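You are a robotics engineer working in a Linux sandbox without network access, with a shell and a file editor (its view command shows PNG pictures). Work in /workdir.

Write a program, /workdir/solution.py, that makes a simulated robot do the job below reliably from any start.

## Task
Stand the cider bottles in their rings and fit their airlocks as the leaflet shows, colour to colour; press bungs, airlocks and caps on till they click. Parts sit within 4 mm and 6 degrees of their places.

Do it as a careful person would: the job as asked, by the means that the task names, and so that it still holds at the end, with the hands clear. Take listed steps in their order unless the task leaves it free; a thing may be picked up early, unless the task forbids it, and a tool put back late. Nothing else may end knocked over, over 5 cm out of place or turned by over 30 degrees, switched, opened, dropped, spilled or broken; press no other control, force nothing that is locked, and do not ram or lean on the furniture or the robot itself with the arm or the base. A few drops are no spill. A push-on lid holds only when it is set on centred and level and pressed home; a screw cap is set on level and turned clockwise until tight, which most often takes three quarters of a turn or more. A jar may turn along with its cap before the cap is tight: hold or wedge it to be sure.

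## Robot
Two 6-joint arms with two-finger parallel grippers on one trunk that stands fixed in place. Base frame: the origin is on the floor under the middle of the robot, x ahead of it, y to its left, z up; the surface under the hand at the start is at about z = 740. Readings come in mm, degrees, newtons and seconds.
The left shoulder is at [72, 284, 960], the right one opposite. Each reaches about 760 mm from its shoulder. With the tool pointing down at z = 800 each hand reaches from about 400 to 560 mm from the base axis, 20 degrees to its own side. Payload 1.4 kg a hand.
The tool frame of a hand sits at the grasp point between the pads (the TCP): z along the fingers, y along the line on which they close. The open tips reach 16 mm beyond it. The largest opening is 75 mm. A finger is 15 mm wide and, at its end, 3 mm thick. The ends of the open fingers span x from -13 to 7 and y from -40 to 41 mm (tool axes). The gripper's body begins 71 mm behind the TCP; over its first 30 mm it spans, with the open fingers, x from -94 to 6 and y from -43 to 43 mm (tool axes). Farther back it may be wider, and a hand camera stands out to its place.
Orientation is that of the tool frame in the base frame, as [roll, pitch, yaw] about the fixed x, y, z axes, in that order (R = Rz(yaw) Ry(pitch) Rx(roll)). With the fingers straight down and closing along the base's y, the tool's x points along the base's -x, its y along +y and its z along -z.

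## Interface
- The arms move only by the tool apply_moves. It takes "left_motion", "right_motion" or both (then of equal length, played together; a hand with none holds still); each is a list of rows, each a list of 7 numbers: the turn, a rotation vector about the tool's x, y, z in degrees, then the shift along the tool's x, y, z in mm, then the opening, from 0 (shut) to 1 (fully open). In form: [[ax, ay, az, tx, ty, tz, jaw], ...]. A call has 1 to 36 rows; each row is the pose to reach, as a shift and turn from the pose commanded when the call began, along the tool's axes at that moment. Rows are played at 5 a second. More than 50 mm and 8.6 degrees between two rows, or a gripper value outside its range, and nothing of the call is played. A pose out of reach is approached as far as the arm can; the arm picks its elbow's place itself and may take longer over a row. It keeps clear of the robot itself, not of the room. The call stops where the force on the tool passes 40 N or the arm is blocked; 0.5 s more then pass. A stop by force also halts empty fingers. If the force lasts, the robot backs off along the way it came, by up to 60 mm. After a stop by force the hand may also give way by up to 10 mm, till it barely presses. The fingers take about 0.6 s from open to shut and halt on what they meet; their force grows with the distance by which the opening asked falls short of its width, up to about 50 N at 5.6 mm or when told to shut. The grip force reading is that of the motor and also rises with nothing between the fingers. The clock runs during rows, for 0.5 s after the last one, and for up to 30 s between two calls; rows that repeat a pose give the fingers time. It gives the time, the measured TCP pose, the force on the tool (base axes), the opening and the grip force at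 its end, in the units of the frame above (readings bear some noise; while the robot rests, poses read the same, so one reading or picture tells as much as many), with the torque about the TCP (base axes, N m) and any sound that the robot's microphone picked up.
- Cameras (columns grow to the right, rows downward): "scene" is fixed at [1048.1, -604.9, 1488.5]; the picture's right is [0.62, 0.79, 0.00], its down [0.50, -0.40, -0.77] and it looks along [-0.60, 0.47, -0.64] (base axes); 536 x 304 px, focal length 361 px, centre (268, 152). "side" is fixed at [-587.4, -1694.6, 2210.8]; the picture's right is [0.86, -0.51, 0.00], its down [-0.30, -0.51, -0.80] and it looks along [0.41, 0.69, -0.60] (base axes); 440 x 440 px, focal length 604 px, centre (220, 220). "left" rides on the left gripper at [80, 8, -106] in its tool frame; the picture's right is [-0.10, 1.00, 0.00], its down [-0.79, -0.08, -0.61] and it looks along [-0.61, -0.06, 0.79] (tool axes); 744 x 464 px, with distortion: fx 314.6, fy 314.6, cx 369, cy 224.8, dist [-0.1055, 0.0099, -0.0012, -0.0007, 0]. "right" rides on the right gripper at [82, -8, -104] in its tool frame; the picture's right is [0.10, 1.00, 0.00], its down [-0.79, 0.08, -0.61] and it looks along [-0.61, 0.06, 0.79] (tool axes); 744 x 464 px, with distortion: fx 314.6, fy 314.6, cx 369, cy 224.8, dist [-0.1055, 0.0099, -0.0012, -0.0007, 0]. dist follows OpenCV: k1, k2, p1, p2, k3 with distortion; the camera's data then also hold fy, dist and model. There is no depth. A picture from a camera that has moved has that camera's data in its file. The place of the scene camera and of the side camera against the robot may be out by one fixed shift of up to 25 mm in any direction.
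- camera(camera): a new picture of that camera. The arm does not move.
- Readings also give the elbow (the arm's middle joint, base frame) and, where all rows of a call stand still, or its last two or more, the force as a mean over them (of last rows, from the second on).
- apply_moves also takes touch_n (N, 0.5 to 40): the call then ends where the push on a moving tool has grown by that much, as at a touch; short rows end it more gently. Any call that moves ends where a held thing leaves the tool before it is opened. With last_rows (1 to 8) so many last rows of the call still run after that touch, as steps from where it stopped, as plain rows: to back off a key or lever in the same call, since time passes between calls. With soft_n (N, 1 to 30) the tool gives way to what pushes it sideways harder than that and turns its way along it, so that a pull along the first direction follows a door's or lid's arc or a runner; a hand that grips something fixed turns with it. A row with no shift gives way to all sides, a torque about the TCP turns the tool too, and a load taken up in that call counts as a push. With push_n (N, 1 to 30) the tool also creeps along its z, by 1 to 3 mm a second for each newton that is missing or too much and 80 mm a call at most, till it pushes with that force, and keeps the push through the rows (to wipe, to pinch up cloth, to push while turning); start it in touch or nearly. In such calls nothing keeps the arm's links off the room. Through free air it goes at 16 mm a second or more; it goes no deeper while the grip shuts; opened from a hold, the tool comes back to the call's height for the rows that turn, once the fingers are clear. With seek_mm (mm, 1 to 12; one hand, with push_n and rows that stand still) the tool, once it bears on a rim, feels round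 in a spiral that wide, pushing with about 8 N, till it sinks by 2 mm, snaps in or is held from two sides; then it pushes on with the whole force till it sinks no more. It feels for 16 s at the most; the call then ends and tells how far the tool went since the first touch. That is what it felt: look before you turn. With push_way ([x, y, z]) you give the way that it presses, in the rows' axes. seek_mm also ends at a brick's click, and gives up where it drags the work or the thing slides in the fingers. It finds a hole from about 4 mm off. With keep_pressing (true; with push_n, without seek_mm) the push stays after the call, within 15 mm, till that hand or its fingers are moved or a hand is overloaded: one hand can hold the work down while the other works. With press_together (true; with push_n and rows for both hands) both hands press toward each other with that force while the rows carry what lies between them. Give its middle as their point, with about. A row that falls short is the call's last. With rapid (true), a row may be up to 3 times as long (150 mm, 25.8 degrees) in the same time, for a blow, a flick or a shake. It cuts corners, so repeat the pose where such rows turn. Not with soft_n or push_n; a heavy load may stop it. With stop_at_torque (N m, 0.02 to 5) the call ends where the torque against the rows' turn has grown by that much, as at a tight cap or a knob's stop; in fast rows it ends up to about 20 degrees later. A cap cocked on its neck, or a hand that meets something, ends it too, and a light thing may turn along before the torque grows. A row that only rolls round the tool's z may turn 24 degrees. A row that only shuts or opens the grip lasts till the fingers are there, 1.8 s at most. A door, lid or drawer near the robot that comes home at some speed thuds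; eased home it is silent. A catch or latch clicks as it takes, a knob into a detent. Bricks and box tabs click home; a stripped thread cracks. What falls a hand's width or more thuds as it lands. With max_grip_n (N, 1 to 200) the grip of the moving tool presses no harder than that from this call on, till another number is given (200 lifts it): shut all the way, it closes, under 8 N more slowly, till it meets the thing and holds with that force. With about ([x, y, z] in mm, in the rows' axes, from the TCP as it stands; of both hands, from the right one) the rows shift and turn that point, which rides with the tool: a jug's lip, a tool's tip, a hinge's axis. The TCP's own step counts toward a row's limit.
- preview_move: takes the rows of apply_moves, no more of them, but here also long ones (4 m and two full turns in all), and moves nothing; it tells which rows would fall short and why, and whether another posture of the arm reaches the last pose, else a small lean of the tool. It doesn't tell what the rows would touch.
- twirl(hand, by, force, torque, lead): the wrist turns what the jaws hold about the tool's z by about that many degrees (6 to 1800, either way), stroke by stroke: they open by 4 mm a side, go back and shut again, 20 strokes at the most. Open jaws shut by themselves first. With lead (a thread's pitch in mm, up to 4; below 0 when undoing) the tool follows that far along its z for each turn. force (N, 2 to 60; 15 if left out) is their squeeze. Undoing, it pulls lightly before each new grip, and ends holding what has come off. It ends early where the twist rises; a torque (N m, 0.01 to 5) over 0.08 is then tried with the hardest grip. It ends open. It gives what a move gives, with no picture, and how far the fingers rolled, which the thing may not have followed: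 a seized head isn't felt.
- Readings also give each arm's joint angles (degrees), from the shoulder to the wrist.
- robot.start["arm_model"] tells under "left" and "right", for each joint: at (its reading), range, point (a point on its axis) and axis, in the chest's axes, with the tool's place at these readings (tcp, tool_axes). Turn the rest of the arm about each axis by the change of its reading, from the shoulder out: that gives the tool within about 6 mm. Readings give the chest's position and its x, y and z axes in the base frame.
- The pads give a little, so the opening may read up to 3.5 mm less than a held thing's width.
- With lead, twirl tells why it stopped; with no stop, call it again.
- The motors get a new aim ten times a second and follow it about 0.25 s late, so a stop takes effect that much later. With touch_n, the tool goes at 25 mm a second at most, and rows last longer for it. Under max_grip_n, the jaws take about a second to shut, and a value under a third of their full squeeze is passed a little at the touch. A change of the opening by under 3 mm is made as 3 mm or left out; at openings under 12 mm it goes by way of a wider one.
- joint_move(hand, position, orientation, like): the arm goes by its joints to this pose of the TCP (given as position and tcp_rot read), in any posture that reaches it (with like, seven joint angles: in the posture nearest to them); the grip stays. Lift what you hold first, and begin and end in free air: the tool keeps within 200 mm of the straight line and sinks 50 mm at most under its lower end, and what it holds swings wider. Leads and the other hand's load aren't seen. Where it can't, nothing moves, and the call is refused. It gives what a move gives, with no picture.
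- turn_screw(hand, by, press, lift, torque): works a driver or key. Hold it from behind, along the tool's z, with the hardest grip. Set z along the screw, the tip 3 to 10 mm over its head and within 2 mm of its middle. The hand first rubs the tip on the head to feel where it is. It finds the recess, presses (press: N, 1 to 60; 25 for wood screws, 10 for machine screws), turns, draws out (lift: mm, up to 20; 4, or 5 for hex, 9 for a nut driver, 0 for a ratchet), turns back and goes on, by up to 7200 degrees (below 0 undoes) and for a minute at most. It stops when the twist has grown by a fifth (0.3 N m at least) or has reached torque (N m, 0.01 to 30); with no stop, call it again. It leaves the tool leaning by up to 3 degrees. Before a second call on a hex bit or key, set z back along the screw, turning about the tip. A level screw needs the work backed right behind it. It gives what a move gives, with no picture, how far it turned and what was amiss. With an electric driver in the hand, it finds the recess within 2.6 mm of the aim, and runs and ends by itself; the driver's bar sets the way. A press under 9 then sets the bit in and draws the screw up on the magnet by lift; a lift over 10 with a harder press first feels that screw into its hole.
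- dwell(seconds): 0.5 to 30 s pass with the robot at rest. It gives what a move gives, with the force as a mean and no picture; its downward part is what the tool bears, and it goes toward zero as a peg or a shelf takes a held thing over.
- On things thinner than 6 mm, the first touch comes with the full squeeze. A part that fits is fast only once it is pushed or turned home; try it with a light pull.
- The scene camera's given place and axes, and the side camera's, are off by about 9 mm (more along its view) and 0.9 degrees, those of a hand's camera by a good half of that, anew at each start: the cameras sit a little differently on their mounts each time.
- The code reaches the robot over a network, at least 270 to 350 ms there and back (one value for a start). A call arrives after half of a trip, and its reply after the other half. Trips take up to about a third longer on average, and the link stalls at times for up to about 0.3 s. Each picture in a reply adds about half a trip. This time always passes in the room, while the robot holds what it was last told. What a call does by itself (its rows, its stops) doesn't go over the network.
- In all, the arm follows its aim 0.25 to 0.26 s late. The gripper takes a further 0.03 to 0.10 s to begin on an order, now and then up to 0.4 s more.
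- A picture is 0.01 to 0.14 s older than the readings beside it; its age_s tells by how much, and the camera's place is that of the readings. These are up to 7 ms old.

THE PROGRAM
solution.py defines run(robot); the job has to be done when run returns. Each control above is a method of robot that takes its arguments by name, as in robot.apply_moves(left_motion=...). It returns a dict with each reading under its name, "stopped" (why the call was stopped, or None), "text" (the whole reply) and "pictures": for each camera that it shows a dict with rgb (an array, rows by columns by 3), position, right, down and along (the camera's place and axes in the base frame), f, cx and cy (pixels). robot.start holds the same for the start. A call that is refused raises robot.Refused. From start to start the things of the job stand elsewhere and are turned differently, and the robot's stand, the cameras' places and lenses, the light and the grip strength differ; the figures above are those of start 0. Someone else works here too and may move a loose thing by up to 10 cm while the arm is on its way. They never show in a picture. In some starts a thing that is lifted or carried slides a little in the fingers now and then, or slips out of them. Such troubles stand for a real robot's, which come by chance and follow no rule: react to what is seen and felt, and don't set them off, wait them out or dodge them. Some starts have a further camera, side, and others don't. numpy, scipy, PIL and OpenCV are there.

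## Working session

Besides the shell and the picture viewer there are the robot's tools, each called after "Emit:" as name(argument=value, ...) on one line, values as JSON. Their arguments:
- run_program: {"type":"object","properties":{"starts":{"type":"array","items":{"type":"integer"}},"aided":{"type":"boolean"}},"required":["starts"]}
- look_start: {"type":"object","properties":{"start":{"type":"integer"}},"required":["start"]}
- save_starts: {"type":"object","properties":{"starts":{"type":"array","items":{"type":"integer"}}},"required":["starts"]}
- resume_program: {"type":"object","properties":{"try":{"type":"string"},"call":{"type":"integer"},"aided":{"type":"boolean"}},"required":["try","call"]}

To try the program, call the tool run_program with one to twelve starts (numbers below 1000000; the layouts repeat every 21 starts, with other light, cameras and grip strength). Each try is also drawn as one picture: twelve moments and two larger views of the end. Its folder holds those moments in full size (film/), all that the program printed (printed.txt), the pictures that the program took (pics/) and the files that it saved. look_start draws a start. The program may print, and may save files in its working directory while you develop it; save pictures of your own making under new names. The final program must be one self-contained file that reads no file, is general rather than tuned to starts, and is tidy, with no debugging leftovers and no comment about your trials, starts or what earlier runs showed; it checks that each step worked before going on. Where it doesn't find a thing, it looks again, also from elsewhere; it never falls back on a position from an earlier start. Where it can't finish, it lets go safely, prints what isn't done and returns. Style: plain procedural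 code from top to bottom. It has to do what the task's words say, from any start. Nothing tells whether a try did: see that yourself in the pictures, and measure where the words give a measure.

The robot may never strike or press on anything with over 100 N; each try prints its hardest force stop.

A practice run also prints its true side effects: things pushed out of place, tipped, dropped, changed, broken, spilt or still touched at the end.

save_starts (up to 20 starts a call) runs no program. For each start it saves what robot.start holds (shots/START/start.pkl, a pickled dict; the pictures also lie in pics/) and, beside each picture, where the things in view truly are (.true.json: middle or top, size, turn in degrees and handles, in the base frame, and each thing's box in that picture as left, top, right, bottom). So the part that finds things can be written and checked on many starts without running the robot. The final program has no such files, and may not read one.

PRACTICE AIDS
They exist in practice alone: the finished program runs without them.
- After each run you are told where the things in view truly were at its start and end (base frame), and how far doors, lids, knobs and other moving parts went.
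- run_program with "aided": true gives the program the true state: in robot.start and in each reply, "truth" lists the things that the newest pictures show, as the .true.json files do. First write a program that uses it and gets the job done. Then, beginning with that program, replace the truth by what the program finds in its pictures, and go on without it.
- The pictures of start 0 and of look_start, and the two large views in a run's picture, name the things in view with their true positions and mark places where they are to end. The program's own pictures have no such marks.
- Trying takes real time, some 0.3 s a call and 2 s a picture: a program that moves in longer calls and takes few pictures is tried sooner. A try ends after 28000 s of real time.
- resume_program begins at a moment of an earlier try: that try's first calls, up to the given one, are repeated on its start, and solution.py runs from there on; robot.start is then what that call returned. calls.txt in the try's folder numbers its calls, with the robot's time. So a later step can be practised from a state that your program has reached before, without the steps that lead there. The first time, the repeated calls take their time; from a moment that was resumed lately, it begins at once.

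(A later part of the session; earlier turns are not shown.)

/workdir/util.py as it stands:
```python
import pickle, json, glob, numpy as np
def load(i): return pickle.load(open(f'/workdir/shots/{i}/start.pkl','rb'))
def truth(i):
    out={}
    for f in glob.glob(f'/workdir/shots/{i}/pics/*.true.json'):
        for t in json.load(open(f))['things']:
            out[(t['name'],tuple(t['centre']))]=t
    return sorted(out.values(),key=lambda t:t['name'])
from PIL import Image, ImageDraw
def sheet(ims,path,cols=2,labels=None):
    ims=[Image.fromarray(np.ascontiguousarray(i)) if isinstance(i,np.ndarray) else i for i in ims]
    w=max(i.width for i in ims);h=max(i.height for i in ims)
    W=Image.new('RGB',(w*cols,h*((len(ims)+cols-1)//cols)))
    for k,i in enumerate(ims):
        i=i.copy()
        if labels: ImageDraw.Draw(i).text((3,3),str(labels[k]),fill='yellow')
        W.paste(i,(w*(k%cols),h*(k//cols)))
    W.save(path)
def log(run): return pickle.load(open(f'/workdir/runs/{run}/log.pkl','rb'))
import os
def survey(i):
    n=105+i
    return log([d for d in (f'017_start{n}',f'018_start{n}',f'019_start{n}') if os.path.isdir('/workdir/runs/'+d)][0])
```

```bash
cd /workdir; head -110 runs/021_start21/trace.txt | cut -c1-230
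```

```text
  0    0.0 survey 
 37   77.8    locate rin-r True 
 37   77.8    locate rin-g True 
 37   77.8    locate rin-b True 
 37   77.8    locate bot-r True  est[315.4 210.2 812.9] t0 err[-0.6  0.2  0.9] t0
 37   77.8    locate bot-g True  est[639.1 -35.1 813.9] t0 err[-1.9 -1.1  1.9] t0
 37   77.8    locate bot-b True  est[626.6 107.1 813.1] t0 err[-1.4  0.1  1.1] t0
 37   77.8    locate air-r True  est[ 525.7 -539.8  757.2] t93 err[ 1.7 -0.8  0.2] t91
 37   77.8    locate air-g True  est[ 522.1 -248.3  756.8] t91 err[ 0.1  0.7 -0.2] t90
 37   77.8    locate air-b True  est[ 598.6 -146.2  757.2] t90 err[-0.4 -0.2  0.2] t90
 37   77.8    locate rac-y True  est[ 609.8 -349.3  755.2] t0 err[-0.2  0.7  0.2] t0
 37   77.8    locate flo-w True  est[ 738.8 -299.9  762.5] t0 err[-0.2  1.1  0.5] t0
 37   77.8    locate flo-w True  est[ 488.3 -501.8  762.2] t0 err[ 0.3 -0.8  0.2] t0
 37   77.8    locate flo-w True  est[ 315.7 -223.4  762.7] t0 err[-0.3  0.6  0.7] t0
 37   77.8 pick bot-g  [ 25.  42.   0.   0. 132.  34.   0.]
 39   99.8    look bot-g UNSEEN[none] est[640.7 -33.6 813.7] t1 err[-0.3  0.4  1.7] t0
 39   99.8 PRINT green bottle: it is not where it was
 39   99.8 recover 
 39   99.8 pick bot-b  [-19.  44.   0.   0. 132.  34.   0.]
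 43  114.5    look bot-b[0.98 n43 s1.3] est[627.9 108.5 813.4] t1 err[-0.1  1.5  1.4] t0
 45  117.2    look bot-b[0.83 n48 s1.7] est[627.7 108.4 813.5] t1 err[-0.3  1.4  1.5] t0
 48  122.3    settle miss[-0.1  0.  -0.4] trim[-0.1  0.3 -0.3  0.2 -0.1 -0.1]
 49  124.4    set_jaws w33.8 f38.7
 50  126.7 insert left rin-b 
 51  126.7    look bot-b[0.87 n59 s1.4] est[624.4 110.1 845.4] t0 err[-1.6  2.1  3.4] t1
 54  133.6    look bot-b[0.89 n54 s0.3] est[ 476.2 -126.   863.3] t1 err[-1.8  2.   2.3] t1 | rin-b UNSEEN[none]
 59  141.2    settle miss[-0.7 -0.5  0.9] trim[-0.2  0.5 -1.   0.  -0.1 -0.4]
 60  141.2    look bot-b[0.85 n53 s0.5] est[ 499.4 -150.8  866.2] t0 err[-1.6  1.2  2.2] t0 | rin-b UNSEEN[none]
 65  148.6    settle miss[0.7 0.4 0.4] trim[ 0.1 -0.4  0.6 -0.9  0.4 -0.1]
 66  151.7    lower 2.1
 68  154.7    set_jaws w53.6 f0.0
 70  156.5    look bot-b[0.79 n41 s1.5] est[ 499.8 -150.4  833.2] t0 err[-1.2  0.6  1.2] t0
 70  156.5 pick bot-r  [-19.  16.   0.   0. 132.  34.   0.]
 73  164.4    look bot-r[0.80 n60 s1.4] est[313.4 211.1 813.3] t0 err[-2.6  1.1  1.3] t0
 75  167.3    look bot-r[0.87 n68 s1.3] est[313.3 211.1 813.3] t0 err[-2.7  1.1  1.3] t0
 77  170.9    settle miss[-0.4 -0.1 -0.7] trim[-0.3  0.1  0.2 -0.4 -0.1 -0.1]
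 78  173.0    set_jaws w33.5 f40.7
 79  175.3 insert left rin-r 
 80  175.3    look bot-r[0.89 n70 s1.3] est[313.8 210.2 847.9] t1 err[-2.2  1.2  1.9] t0
 83  181.7    look bot-r[0.80 n43 s1.8] est[472.3  64.7 865.9] t1 err[-1.7  2.7  2.9] t1 | rin-r UNSEEN[none]
 85  185.5    settle miss[-0.1 -1.3 -0.5] trim[ 0.   0.8 -1.5  1.1  0.3  0. ]
 86  185.5    look bot-r[0.81 n34 s1.3] est[497.3  48.8 863.7] t1 err[-2.7  1.8  2.7] t1 | rin-r[1.00 n49 s3.1]
 91  192.9    settle miss[-0.2 -0.1  0.8] trim[-0.  -0.8  1.3 -0.9 -0.  -0. ]
 92  196.0    lower 3.5
 94  198.9    set_jaws w53.6 f0.0
 96  200.5    look bot-r[0.88 n52 s1.5] est[498.4  51.8 831.7] t0 err[-0.6  0.8 -0.3] t0
 96  200.5 search bot-g 
103  222.6    locate bot-g True  est[640.8 -33.1 812.7] t0 err[-0.2  0.9  0.7] t0
103  222.6 pick bot-g  [ 25.  40.   0.   0. 132.  34.   0.]
106  235.2    look bot-g UNSEEN[none] est[640.8 -33.1 812.7] t0 err[-0.2  0.9  0.7] t0
106  235.2 PRINT green bottle: it is not where it was
106  235.2 recover 
106  235.2 search bot-g 
111  249.8    locate bot-g True  est[641.  -33.1 812.7] t0 err[-0.   0.9  0.7] t0
111  249.8 pick bot-g  [ 15.  44.   0.   0. 132.  34.   0.]
114  262.5    look bot-g UNSEEN[none] est[641.  -33.1 812.7] t0 err[-0.   0.9  0.7] t0
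114  262.5 PRINT green bottle: it is not where it was
114  262.5 recover 
114  262.5 search bot-g 
119  277.0    locate bot-g True  est[640.8 -32.9 812.6] t1 err[-0.2  1.1  0.6] t0
119  277.0 pick bot-g  [ 15.  48.   0.   0. 132.  34.   0.]
122  289.6    look bot-g UNSEEN[none] est[640.8 -32.9 812.6] t1 err[-0.2  1.1  0.6] t0
122  289.6 PRINT green bottle: it is not where it was
122  289.6 recover 
122  289.6 search bot-g 
127  304.1    locate bot-g True  est[640.9 -33.1 812.6] t0 err[-0.1  0.9  0.6] t0
127  304.1 pick bot-g  [  5.  48.   0.   0. 132.  34.   0.]
131  317.8    look bot-g UNSEEN[none] est[640.9 -33.1 812.6] t0 err[-0.1  0.9  0.6] t0
131  317.8 PRINT green bottle: it is not where it was
131  317.8 recover 
131  317.8 search bot-g 
136  332.1    locate bot-g True  est[640.7 -33.1 812.6] t0 err[-0.3  0.9  0.6] t0
136  332.1 pick bot-g  [ 15.  42.   0.   0. 132.  34.   0.]
139  344.7    look bot-g UNSEEN[none] est[640.7 -33.1 812.6] t0 err[-0.3  0.9  0.6] t0
139  344.7 PRINT green bottle: it is not where it was
139  344.7 recover 
139  344.7 search bot-g 
144  359.1    locate bot-g True  est[640.6 -33.2 812.6] t0 err[-0.4  0.8  0.6] t0
144  359.1 pick bot-g  [ 25.  42.   0.   0. 132.  34.   0.]
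147  371.8    look bot-g[0.91 n21 s1.3] est[640.  -33.1 812.8] t0 err[-1.   0.9  0.8] t0
149  374.5    look bot-g[0.96 n50 s0.5] est[639.7 -33.  812.8] t0 err[-1.3  1.   0.8] t0
150  376.8    settle miss[ 0.4 -0.1  0.1] trim[0. 0. 0. 0. 0. 0.]
151  378.9    set_jaws w33.5 f40.9
152  381.1 insert right rin-g 
153  381.1    look bot-g[0.97 n58 s1.0] est[638.  -33.6 846. ] t0 err[-1.   1.4  2. ] t1
156  387.0    look bot-g[1.00 n61 s0.5] est[468.  -67.3 862.7] t1 err[-2.  -0.3  0.7] t1 | rin-g UNSEEN[none]
161  394.5    settle miss[0.1 0.6 0.4] trim[ 0.2  0.   0.  -0.5  0.3  0. ]
162  394.5    look bot-g[0.95 n57 s0.3] est[499.3 -48.3 866.1] t0 err[-1.7 -0.3  1.1] t0 | rin-g UNSEEN[none]
167  401.9    settle miss[-0.3 -1.2 -1.3] trim[-0.  -0.3  0.5 -1.1  0.3  0.1]
168  404.8    lower 1.5
170  408.1    set_jaws w53.3 f0.1
172  409.8    look bot-g[0.94 n46 s2.6] est[498.8 -49.4 832.9] t0 err[-1.2  0.6  0.9] t0
172  409.8 pick bun-b  [-15.  16.   0.   0.  20.  34.   0.]
175  418.0    locate bun-b True  est[ 518.  -373.1  753. ] t0 err[-0.  -0.1 -0. ] t0
175  418.0    look bun-b UNSEEN[1.00 n74 s0.2] est[ 518.  -373.1  753. ] t0 err[-0.  -0.1 -0. ] t0
175  418.0 PRINT blue bung: it has moved
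175  418.0 recover 
175  418.0 pick bun-b  [ 1. 20.  0.  0. 20. 34.  0.]
177  421.6    look bun-b[1.00 n63 s0.4] est[ 517.8 -373.2  753. ] t0 err[-0.2 -0.2 -0. ] t0
179  424.4    look bun-b[1.00 n75 s0.7] est[ 517.7 -373.3  752.9] t0 err[-0.3 -0.3 -0.1] t0
183  430.5    settle miss[0.2 0.2 0.2] trim[ 0.1 -0.1 -0.3  0.3  0.2 -0.1]
184  433.0    set_jaws w29.4 f16.7
185  435.3 insert right bot-b 
186  435.3    look bun-b[0.72 n58 s2.8] est[ 520.6 -374.1  786.1] t3 err[ 1.6 -1.1 -1.9] t0
189  441.3    look bun-b[0.68 n55 s0.7] est[ 472.1 -159.2  937. ] t0 err[ 2.1  1.8 -3. ] t3 | bot-b[0.91 n61 s0.8] est[ 499.6 -150.5  834.1] t1 err[-1.4  0.5  2.1] t0
191  444.9    settle miss[-0.3 -1.   0.3] trim[ 0.1  0.1  0.1 -0.2  0.1 -0.2]
192  444.9    look bun-b[0.70 n57 s0.8] est[ 499.2 -150.2  933.7] t0 err[ 2.2  1.8 -3.3] t4 | bot-b[0.96 n46 s0.8] est[ 499.6 -150.6  834.1] t1 err[-1.4  0.4  2.1] t0
197  452.9    settle miss[-0.5 -0.1  0.3] trim[ 0.  -0.6  0.8 -0.5 -0.2 -0.1]
198  455.3    lower 5.5
199  457.4    set_jaws w53.0 f0.0
```

```bash
cd /workdir && sed -n 111,175p runs/021_start21/trace.txt | cut -c1-230; grep -h "^F\|^unload\|^open\|^-\?[0-9]" runs/008_start21/printed.txt | cut -c1-200 | head -30; cat > rp.py <<'EOF'
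from off import *
import off
def load_run(run):
    d=glob.glob(f'/workdir/runs/{run}*')[0]; return pickle.load(open(d+'/log.pkl','rb'))
def pic_of(entry):
    (k,p),=entry[1]['pictures'].items(); return dict(p,rgb=cv2.imdecode(p['rgb'],cv2.IMREAD_UNCHANGED))
if __name__=='__main__':
    start,LOG=load_run(sys.argv[1]); n=list(map(int,sys.argv[2:]))
    util.sheet([pic_of(LOG[k-1])['rgb'] for k in n],'view/a.png',2,n)
EOF
python rp.py 021 39 54 60 179 186 192
```

```text
200  459.1 press bun-b right 
202  460.9    look bun-b UNSEEN[0.64 n44 s2.7] est[ 499.4 -150.   907.6] t0 err[-2.6 -0.  -5.4] t25 | bot-b[0.94 n46 s1.1] est[ 499.7 -150.6  834.1] t1 err[-1.3  0.4  2.1] t0
202  460.9 PRINT blue bung: it does not sit on its bottle
202  460.9 recover 
202  460.9 pick bun-g  [-36.  24.   0.   0.  20.  34.   0.]
205  468.8    look bun-g[0.98 n63 s1.2] est[ 322.1 -493.3  752.6] t0 err[ 1.1 -1.3 -0.4] t0
207  471.6    look bun-g[0.97 n73 s0.9] est[ 322.1 -493.4  752.6] t0 err[ 1.1 -1.4 -0.4] t0
212  479.0    settle miss[-0.7 -0.4 -0.1] trim[ 0.  -0.1  0.   0.  -0.  -0.2]
213  481.5    set_jaws w29.4 f16.7
214  483.7 insert right bot-g 
215  483.7    look bun-g[0.72 n55 s4.4] est[ 327.3 -497.5  783.4] t9 err[ 6.3 -4.5 -3.6] t0
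215  483.7 put_down right 
216  483.7    look bun-g[0.74 n58 s2.2] est[ 328.7 -498.4  782.4] t9 err[ 7.7 -5.4 -4.6] t0
219  492.3    look bun-g[0.76 n58 s1.5] est[ 310.1 -548.2  778.5] t0 err[ 7.1 -6.2 -7.5] t9
221  495.7    settle miss[ 0.2  0.5 -0.7] trim[ 0.   0.2 -0.1 -0.1  0.1  0. ]
222  497.4    lower -2.2
223  499.0    set_jaws w49.6 f0.0
224  500.9 pick bun-g  [-45.  24.   0.   0.  20.  34.   0.]
226  503.6    look bun-g[0.97 n66 s3.2] est[ 303.7 -541.   752.9] t0 err[ 1.7 -2.  -0.1] t0
226  503.6 PRINT green bung: it has moved
226  503.6 recover 
226  503.6 pick bun-r  [71. 32.  0.  0. 20. 34.  0.]
229  513.6    look bun-r[1.00 n67 s1.3] est[ 261.5 -297.9  753. ] t0 err[-0.5 -0.9  0. ] t0
231  516.4    look bun-r[1.00 n76 s0.7] est[ 261.3 -297.9  753. ] t0 err[-0.7 -0.9  0. ] t0
236  524.0    settle miss[-0.3 -1.2 -0.2] trim[-0.4  0.   0.   0.1 -0.2 -0.5]
237  526.6    set_jaws w27.6 f16.8
238  528.9 insert right bot-r 
239  528.9    look bun-r[0.67 n55 s3.0] est[ 262.7 -295.3  787.1] t5 err[ 1.7  1.7 -0.9] t0
242  536.3    look bun-r[0.75 n61 s1.6] est[477.6  33.5 931.6] t1 err[ 2.6  3.5 -5.4] t5 | bot-r[0.95 n55 s1.8] est[497.4  51.4 832.1] t1 err[-1.6  0.4  0.1] t0
244  539.9    settle miss[ 0.8 -0.2  0.6] trim[-0.2  0.6 -1.   0.6 -0.  -0.4]
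245  539.9    look bun-r[0.74 n60 s1.0] est[498.4  50.4 932. ] t0 err[ 3.4  3.4 -6. ] t6 | bot-r[0.98 n44 s1.5] est[497.3  51.5 832.1] t1 err[-1.7  0.5  0.1] t0
250  548.0    settle miss[-0.9 -0.7 -1.6] trim[ 0.  -0.6  1.4 -0.7  0.1  0.1]
251  550.3    lower 5.8
252  552.9    set_jaws w50.8 f0.1
253  554.5 press bun-r right 
257  568.5    look bun-r UNSEEN[0.36 n25 s2.2] est[496.8  50.9 905.6] t0 err[-2.2 -0.1 -9.4] t37 | bot-r[0.84 n41 s1.1] est[497.6  51.3 832.2] t1 err[-1.4  0.3  0.2] t0
257  568.5 PRINT red bung: it does not sit on its bottle
257  568.5 recover 
257  568.5 search bun-r 
262  583.4    locate bun-r False  true[[499.0, 51.0, 915.0]]
267  597.7    locate bun-r False  true[[499.0, 51.0, 915.0]]
272  610.8    locate bun-r False  true[[499.0, 51.0, 915.0]]
277  626.0    locate bun-r False  true[[499.0, 51.0, 915.0]]
281  634.3    locate bun-r False  true[[499.0, 51.0, 915.0]]
286  646.0    locate bun-r False  true[[499.0, 51.0, 915.0]]
290  654.4    locate bun-r False  true[[499.0, 51.0, 915.0]]
295  665.2    locate bun-r False  true[[499.0, 51.0, 915.0]]
300  674.9    locate bun-r False  true[[499.0, 51.0, 915.0]]
305  685.2    locate bun-r False  true[[499.0, 51.0, 915.0]]
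310  698.1    locate bun-r False  true[[499.0, 51.0, 915.0]]
314  706.3    locate bun-r False  true[[499.0, 51.0, 915.0]]
314  706.3 PRINT red bung: not found
314  706.3 recover 
314  706.3 pick bun-g  [-35.  24.   0.   0.  20.  34.   0.]
316  713.3    look bun-g[0.98 n62 s1.0] est[ 304.3 -540.8  752.6] t0 err[ 2.3 -1.8 -0.4] t0
318  716.1    look bun-g[1.00 n72 s0.9] est[ 304.5 -541.1  752.7] t0 err[ 2.5 -2.1 -0.3] t0
320  719.7    settle miss[-0.3 -0.2 -0.2] trim[-0.2 -0.1  0.3 -0.3  0.1  0. ]
321  722.2    set_jaws w29.4 f17.0
322  724.6 insert right bot-g 
323  724.6    look bun-g[0.66 n52 s3.8] est[ 309.  -544.   784.5] t7 err[ 7.  -5.  -3.5] t0
326  733.5    look bun-g[0.74 n56 s1.8] est[476.7 -67.1 933.4] t0 err[ 6.7  4.9 -7.6] t7 | bot-g[0.98 n62 s0.9] est[499.3 -49.8 833.3] t0 err[-0.7  0.2  1.3] t0
328  737.1    settle miss[ 0.3 -1.1  0. ] trim[-0.1  0.  -0.1  0.2  0.  -0.1]
329  737.1    look bun-g[0.74 n56 s1.4] est[500.1 -50.  932.4] t1 err[ 7.1  6.  -8.6] t7 | bot-g[0.98 n57 s1.2] est[499.3 -49.6 833.4] t0 err[-0.7  0.4  1.4] t0
331  741.2    settle miss[ 0.3 -0.4 -0. ] trim[-0.1  0.2 -0.4  0.4 -0.1 -0.2]
332  743.7    lower 1.9
44 t 23.8 tcp [495.1 -51.9 917.8] lag [-7.1 -4.3 -2.4] F [-2.6, -0.9, 3.7] w 33.5 50.1  ([496.0, -53.0, 854.0], 46.0, 2)
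38 t 24.8 tcp [500.2 -49.8 916.1] lag [-1.9 -2.2  1.9] F [-0.7, 0.4, 2.9] w 33.5 50.5  ([499.0, -52.0, 853.0], 46.0, 4)
32 t 25.9 tcp [503.6 -47.7 914.7] lag [ 1.5 -0.3  6.5] F [0.2, 0.0, 6.1] w 33.5 50.3  ([501.0, -51.0, 852.0], 45.0, 6)
26 t 26.9 tcp [508.3 -46.2 912.1] lag [ 6.3  1.2 10. ] F [1.1, -0.1, 4.8] w 33.5 50.1  ([504.0, -49.0, 850.0], 45.0, 8)
20 t 28.0 tcp [512.2 -44.2 906.8] lag [10.2  3.2 10.6] F [2.1, 0.6, 1.3] w 33.5 50.3  ([507.0, -47.0, 845.0], 45.0, 8)
16 t 29.1 tcp [506.1 -47.  897.4] lag [4.  0.4 5.3] F [-1.7, -0.3, 8.6] w 33.2 49.7  ([504.0, -48.0, 835.0], 43.0, 5)
12 t 30.2 tcp [507.  -46.  896.2] lag [5.  1.4 8.1] F [-2.1, -1.0, 10.1] w 33.2 50.0  ([505.0, -48.0, 835.0], 43.0, 5)
open t 32.9 tcp [502.2 -48.  888. ] lag [ 0.1 -0.6 -0.2] F [0.4, 0.8, 1.2] w 74.7 0.0  ([501.0, -51.0, 832.0], 38.0, 0)
16 t 65.3 tcp [495.9 -53.4 935.8] lag [ 1.2 -0.5 -2. ] F [-2.2, 0.0, -0.5] w 32.5 50.3  ([502.0, -50.0, 921.0], -17.0, 0) ([501.0, -51.0, 832.0], 38.0, 0)
12 t 66.5 tcp [494.5 -52.7 932.9] lag [-0.2  0.1 -0.9] F [1.1, -0.5, 0.8] w 32.9 49.5  ([501.0, -51.0, 918.0], -17.0, 0) ([501.0, -51.0, 832.0], 38.0, 0)
8 t 67.5 tcp [494.3 -52.6 928.9] lag [-0.3  0.2 -0.9] F [-0.3, -0.7, 0.0] w 32.9 50.4  ([501.0, -51.0, 914.0], -17.0, 0) ([501.0, -51.0, 832.0], 38.0, 0)
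4 t 68.6 tcp [494.1 -52.7 925.3] lag [-0.5  0.1 -0.5] F [1.3, 0.5, 0.9] w 32.9 49.6  ([500.0, -51.0, 910.0], -17.0, 0) ([501.0, -51.0, 832.0], 38.0, 0)
0 t 69.7 tcp [494.6 -52.2 922.2] lag [-0.1  0.6  0.4] F [0.4, -0.3, 1.1] w 32.9 49.6  ([501.0, -50.0, 907.0], -17.0, 0) ([501.0, -51.0, 832.0], 38.0, 0)
-3 t 70.7 tcp [494.7 -52.5 921.8] lag [0.  0.3 3. ] F [2.1, 0.7, 6.0] w 32.9 50.4  ([501.0, -50.0, 907.0], -17.0, 1) ([501.0, -51.0, 832.0], 38.0, 0)
-6 t 71.8 tcp [495.7 -53.4 920.9] lag [ 1.  -0.6  5.1] F [-0.6, 0.0, 9.8] w 32.9 50.3  ([502.0, -50.0, 907.0], -17.0, 1) ([501.0, -51.0, 833.0], 38.0, 0)
-9 t 72.8 tcp [497.1 -52.4 920.6] lag [2.5 0.4 7.7] F [-0.2, -0.3, 10.6] w 32.9 50.4  ([503.0, -49.0, 907.0], -17.0, 2) ([502.0, -50.0, 833.0], 38.0, 1)
-12 t 73.9 tcp [497.3 -52.9 920. ] lag [ 2.7 -0.1 10.2] F [-3.6, -0.9, 14.1] w 32.9 50.2  ([503.0, -49.0, 907.0], -17.0, 2) ([502.0, -50.0, 833.0], 38.0, 1)
-15 t 75.0 tcp [496.5 -52.4 918.7] lag [ 1.9  0.4 11.9] F [-4.1, -1.5, 17.0] w 32.9 50.2  ([503.0, -49.0, 907.0], -16.0, 0) ([502.0, -50.0, 833.0], 38.0, 1) heard:snap
-18 t 76.0 tcp [499.2 -51.5 917.9] lag [ 4.5  1.3 14.1] F [-4.7, -2.4, 20.6] w 32.9 50.0  ([505.0, -48.0, 907.0], -16.0, 1) ([503.0, -50.0, 833.0], 38.0, 2)
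open t 78.6 tcp [495.7 -53.6 903.1] lag [ 1.  -0.7 -0.7] F [-1.2, -1.0, 0.2] w 75.0 0.1  ([501.0, -51.0, 906.0], -16.0, 0)
```

View /workdir/view/a.png

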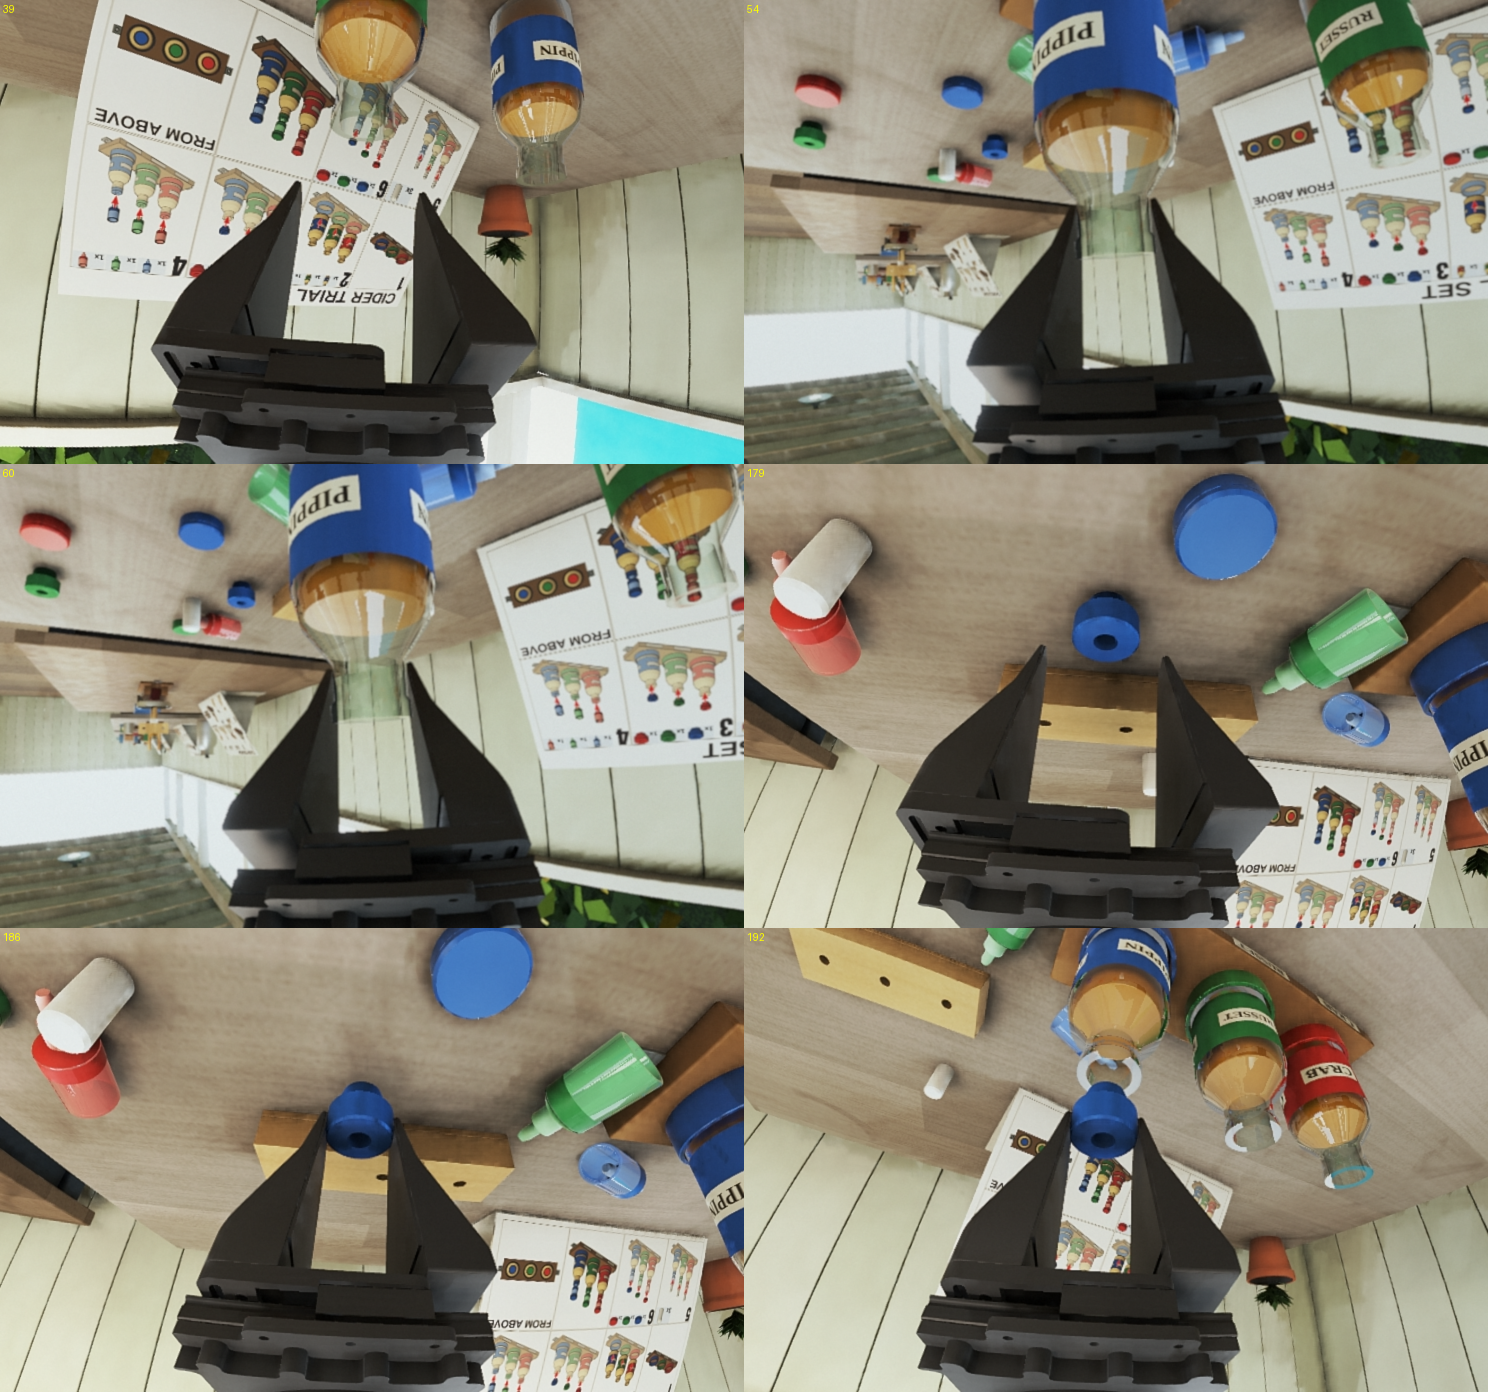

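```bash
cd /workdir && ls && wc -l src/*.py && cat src/1_model.py
```

```text
an1.py
an2.py
an3.py
an4.py
an5.py
an6.py
an7.py
both.sh
cal21.py
cams.pkl
dev.py
ed.py
exp
kin.py
kin0.py
maps
mk.sh
mock.py
o1
o2
off.py
p1.pkl
p2.pkl
pics
rp.py
runs
shots
solution.py
src
start0
t1.py
t10.py
t11.py
t12.py
t13.py
t14.py
t15.py
t16.py
t2.py
t3.py
t4.py
t5.py
t6.py
t7.py
t8.py
t9.py
top.py
util.py
view
vis0.py
  216 src/1_model.py
  381 src/2_see.py
  216 src/3_find.py
  369 src/4_plan.py
  199 src/5_move.py
  322 src/6_job.py
 1703 total
"""Stand the cider bottles in their rings and fit bungs, airlocks, floats and caps to them.

The hand cameras match outlines of known shapes; one Kalman filter keeps the poses of all things
together with the errors of both arms and cameras.  Units: mm, degrees, newtons; base frame.
"""
from types import SimpleNamespace as Record

import cv2
import numpy as np

X, Y, Z = np.eye(3)
TABLE = 740.0
TRAY = TABLE + 20
COLOURS = ("red", "green", "blue")
HUES = (None, *COLOURS, "yellow", "white")
STEPS = ("bottle", "bung", "airlock", "float", "cap")
world = Record()


class Setback(Exception):
    """A step did not work; the message says how."""


# ---------------------------------------------------------------- geometry

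def turn(vector):
    """Rotation matrix of a rotation vector."""
    return cv2.Rodrigues(np.radians(np.asarray(vector, float)))[0]


def angles(R):
    """Rotation vector of a rotation matrix."""
    return np.degrees(cv2.Rodrigues(np.ascontiguousarray(R))[0].ravel())


def norm(v):
    return np.sqrt((v * v).sum(-1))


def unit(v):
    return v / (norm(v)[..., None] + 1e-12)


def heading(v):
    return np.degrees(np.arctan2(v[..., 1], v[..., 0]))


def level(angle):
    """Horizontal unit vector(s) with this heading."""
    a = np.radians(angle)
    return np.stack([np.cos(a), np.sin(a), 0 * a], -1)


def wrap(angle):
    return (angle + 180) % 360 - 180


def between(a, b):
    return np.degrees(np.arccos(np.clip(unit(a) @ unit(b), -1, 1)))


def aligning(a, b):
    """The least rotation that takes direction a to direction b."""
    return turn(unit(np.cross(a, b)) * between(a, b))


def compose(a, b):
    """Pose b, given in the frame of pose a, in a's parent frame; a pose is (position, rotation)."""
    return a[0] + a[1] @ b[0], a[1] @ b[1]


def invert(a):
    return -a[1].T @ a[0], a[1].T


def aimed(azimuth, tilt, bank=0.0):
    """Tool rotation(s): the fingers lean from straight down towards the azimuth; the jaws' line rises by the bank."""
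    t, b = np.radians(tilt)[..., None], np.radians(bank)[..., None]
    ahead, left = level(azimuth), level(azimuth + 90)
    along = ahead * np.sin(t) + (left * np.sin(b) - Z * np.cos(b)) * np.cos(t)
    across = left * np.cos(b) + Z * np.sin(b) + 0 * t
    return np.stack([np.cross(across, along), across, along], -1)


def is_standing(pose):
    return abs(pose[1][2, 2]) > 0.75


def lying(yaw):
    """Rotation of a thing on its side whose foot points along this heading."""
    return turn(Z * yaw) @ turn(Y * -90)


# ---------------------------------------------------------------- arm

LINKS = np.array([[20, 0, 0], [0, 0, 264], [-60, 0, 245], [0, 0, 74], [0, 0, 0], [44, 0, 166.3]])
AXES = np.array([Z, Y, Y, Y, X, Z])
LIMITS = np.array([[-140, -85, 21, -85, -85, -115], [140, 115, 170, 85, 85, 115]])
MASSES = ((1.4, 1, 0.5), (1.0, 2, 0.5), (0.45, 2, 1), (0.4, 3, 1), (0.9, 5, 0.4))  # kg, link, share of it
COMPLIANCE = np.array([0.15, 0.15, 0.16, 3.8, 3.8, 3.8])  # degrees per N m

# An arm's errors: joint offsets, passing joint play, sag per N m, shift and turn of its foot and of
# its camera, and the bias of edges in its pictures (px).
OFFSET, PLAY, SAG, FOOT, MOUNT = (slice(k, k + 6) for k in range(0, 30, 6))
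BIAS, ERRORS = 30, 31
ERROR_MEAN = np.r_[0, 0.6, -1.3, 1.1, 0, 0, np.zeros(6), 0, 0.04, 0.06, 0.15, 0.4, 0,
                   0.5, 0.5, -5, -0.15, -0.85, 0, np.zeros(7)]
ERROR_SIGMA = np.r_[0.6, 0.7, 1.0, 2.8, 1.5, 2.5, 0.16, 0.1, 0.1, 0.15, 0.2, 0.2, 0, 0.04, 0.07, 0.25, 0.4, 0.1,
                    3, 3, 3.5, 0.3, 0.45, 0, 5.5, 5.5, 5.5, 0.4, 0.4, 0.4, 0.25]
HOME = np.array([0, 20, 80, 80, 0, 0.0])  # the posture round which the read position is about right


def chain(arm, q):
    """Joint origins (then the TCP), joint axes and the tool's rotation at joint angles q."""
    points, axes, R = [arm.base], [], np.eye(3)
    for angle, axis, link in zip(q, AXES, LINKS):
        axes.append(R @ axis)
        R = R @ turn(axis * angle)
        points.append(points[-1] + R @ link)
    return np.array(points), np.array(axes), R


def forward(arm, q):
    points, _, R = chain(arm, q)
    return points[-1], R


def inverse(arm, p, R):
    """Joint angles for tool pose(s); out of reach, the elbow's angle falls below its limit."""
    wrist = p - R @ LINKS[5] - arm.base
    yaw = heading(wrist)
    ahead, left = (np.einsum("...i,...ij->...j", level(yaw + a), R) for a in (0, 90))
    bend = np.arcsin(np.clip(-left[..., 2], -1, 1))
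    pitch = np.arctan2(ahead[..., 2], R[..., 2, 2]) % (2 * np.pi)
    roll = np.arctan2(left[..., 0], left[..., 1])
    out = norm(wrist[..., :2]) - LINKS[0, 0] - LINKS[3, 2] * np.sin(pitch)
    up = wrist[..., 2] - LINKS[3, 2] * np.cos(pitch)
    upper, fore = norm(LINKS[1]), norm(LINKS[2])
    fold = np.arccos(np.clip((out ** 2 + up ** 2 - upper ** 2 - fore ** 2) / (2 * upper * fore), -1, 1))
    shoulder = np.arctan2(out, up) - np.arctan2(fore * np.sin(fold), upper + fore * np.cos(fold))
    elbow = fold - np.arctan2(LINKS[2, 0], LINKS[2, 2])
    return np.degrees(np.stack([np.radians(yaw), shoulder, elbow, pitch - shoulder - elbow, bend, roll], -1))


def jacobian(arm, q, point):
    """Shift of a point on the tool (mm) and its turn (degrees) for each degree of each joint."""
    points, axes, _ = chain(arm, q)
    return np.hstack([np.radians(np.cross(axes, point - points[:6])), axes]).T


def weight_torques(arm, q):
    points, axes, _ = chain(arm, q)
    torques = np.zeros(6)
    for mass, link, share in MASSES:
        centre = points[link] + share * (points[link + 1] - points[link])
        lever = centre - points[:link + 1]
        torques[:link + 1] += mass * 0.00981 * (lever[:, 0] * axes[:link + 1, 1] - lever[:, 1] * axes[:link + 1, 0])
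    return torques


def joint_error(arm, q):
    """How far the joints truly stand from their readings q."""
    return arm.errors[OFFSET] + arm.errors[PLAY] + arm.errors[SAG] * weight_torques(arm, q)


def true_pose(arm, q):
    return compose(foot_error(arm), forward(arm, q + joint_error(arm, q)))


def foot_error(arm):
    R = turn(arm.errors[FOOT][3:])
    return arm.base + arm.errors[FOOT][:3] - R @ arm.base, R


# ---------------------------------------------------------------- shapes

def lathe(*profile):
    """Corner points of a convex piece with these (height, radius) rings."""
    return np.concatenate([r * level(np.arange(0, 360, 10.0)) + h * Z for h, r in profile])


def block(xs, ys, zs):
    return np.array([[x, y, z] for x in xs for y in ys for z in zs], float)


# Convex pieces from the foot up, each with whether it bears the thing's colour.
PIECES = {
    "ring": [(lathe((0, 37.5), (20, 37.5)), True)],
    "bottle": [(lathe((0, 31), (25, 33)), False), (lathe((25, 33.1), (85, 33.1)), True),
               (lathe((85, 33.1), (100, 33), (122, 16)), False), (lathe((122, 16), (145, 17)), False)],
    "bung": [(lathe((0, 10.3), (3, 11.5), (12, 11.5)), True), (lathe((11.7, 17), (25.3, 17), (26, 16.3)), True)],
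    "airlock": [(lathe((0, 3), (3, 4.5), (15, 4.5)), True), (lathe((15, 8.5), (29, 8.5)), True),
                (lathe((29, 12), (33, 17), (46, 17), (82, 16.8)), True)],
    "float": [(lathe((0, 11), (42, 11), (44, 9.5)), True)],
    "cap": [(lathe((0, 20), (12.5, 20), (14, 18.5)), True)],
    "rack": [(block((-90, 90), (-30, 30), (0, 29.9)), False), (block((-90, 90), (-30, 30), (30,)), True)],
}
# Cylinders (radius, from, to) that enclose each round thing.
CYLINDERS = {
    "ring": [(37.5, 0, 20)], "bottle": [(33, 0, 108), (25, 108, 118), (17, 118, 145)],
    "bung": [(11.5, 0, 12), (17, 12, 26)], "airlock": [(4.5, 0, 15), (8.5, 15, 29), (17, 29, 82)],
    "float": [(11, 0, 44)], "cap": [(20, 0, 14)],
}
LENGTH = {kind: pieces[-1][2] for kind, pieces in CYLINDERS.items()}
RADIUS = {kind: max(piece[0] for piece in pieces) for kind, pieces in CYLINDERS.items()}
SEAT = {"bottle": 0, "bung": 133, "airlock": 143, "float": 177, "cap": 216}  # height of each foot in a stack

# One finger in the tool frame, y from its pad: the outline near its tip, and its whole body.
FINGER_EDGE = np.array([[-25.9, 0, -10], [-6.15, 0, 14.8], [5.8, -0.2, 14], [5.8, 2.5, 14],
                        [5.8, 7.25, -12.7], [5.8, 16.55, -35]])
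FINGER_BODY = np.vstack([FINGER_EDGE, block((6, -58), (0, 24), (-52, -70))])
PALM = block((6, -96), (-46, 46), (-68, -100))


def finger(points, width, side):
    return (points + Y * width / 2) * [1, side, 1]
```

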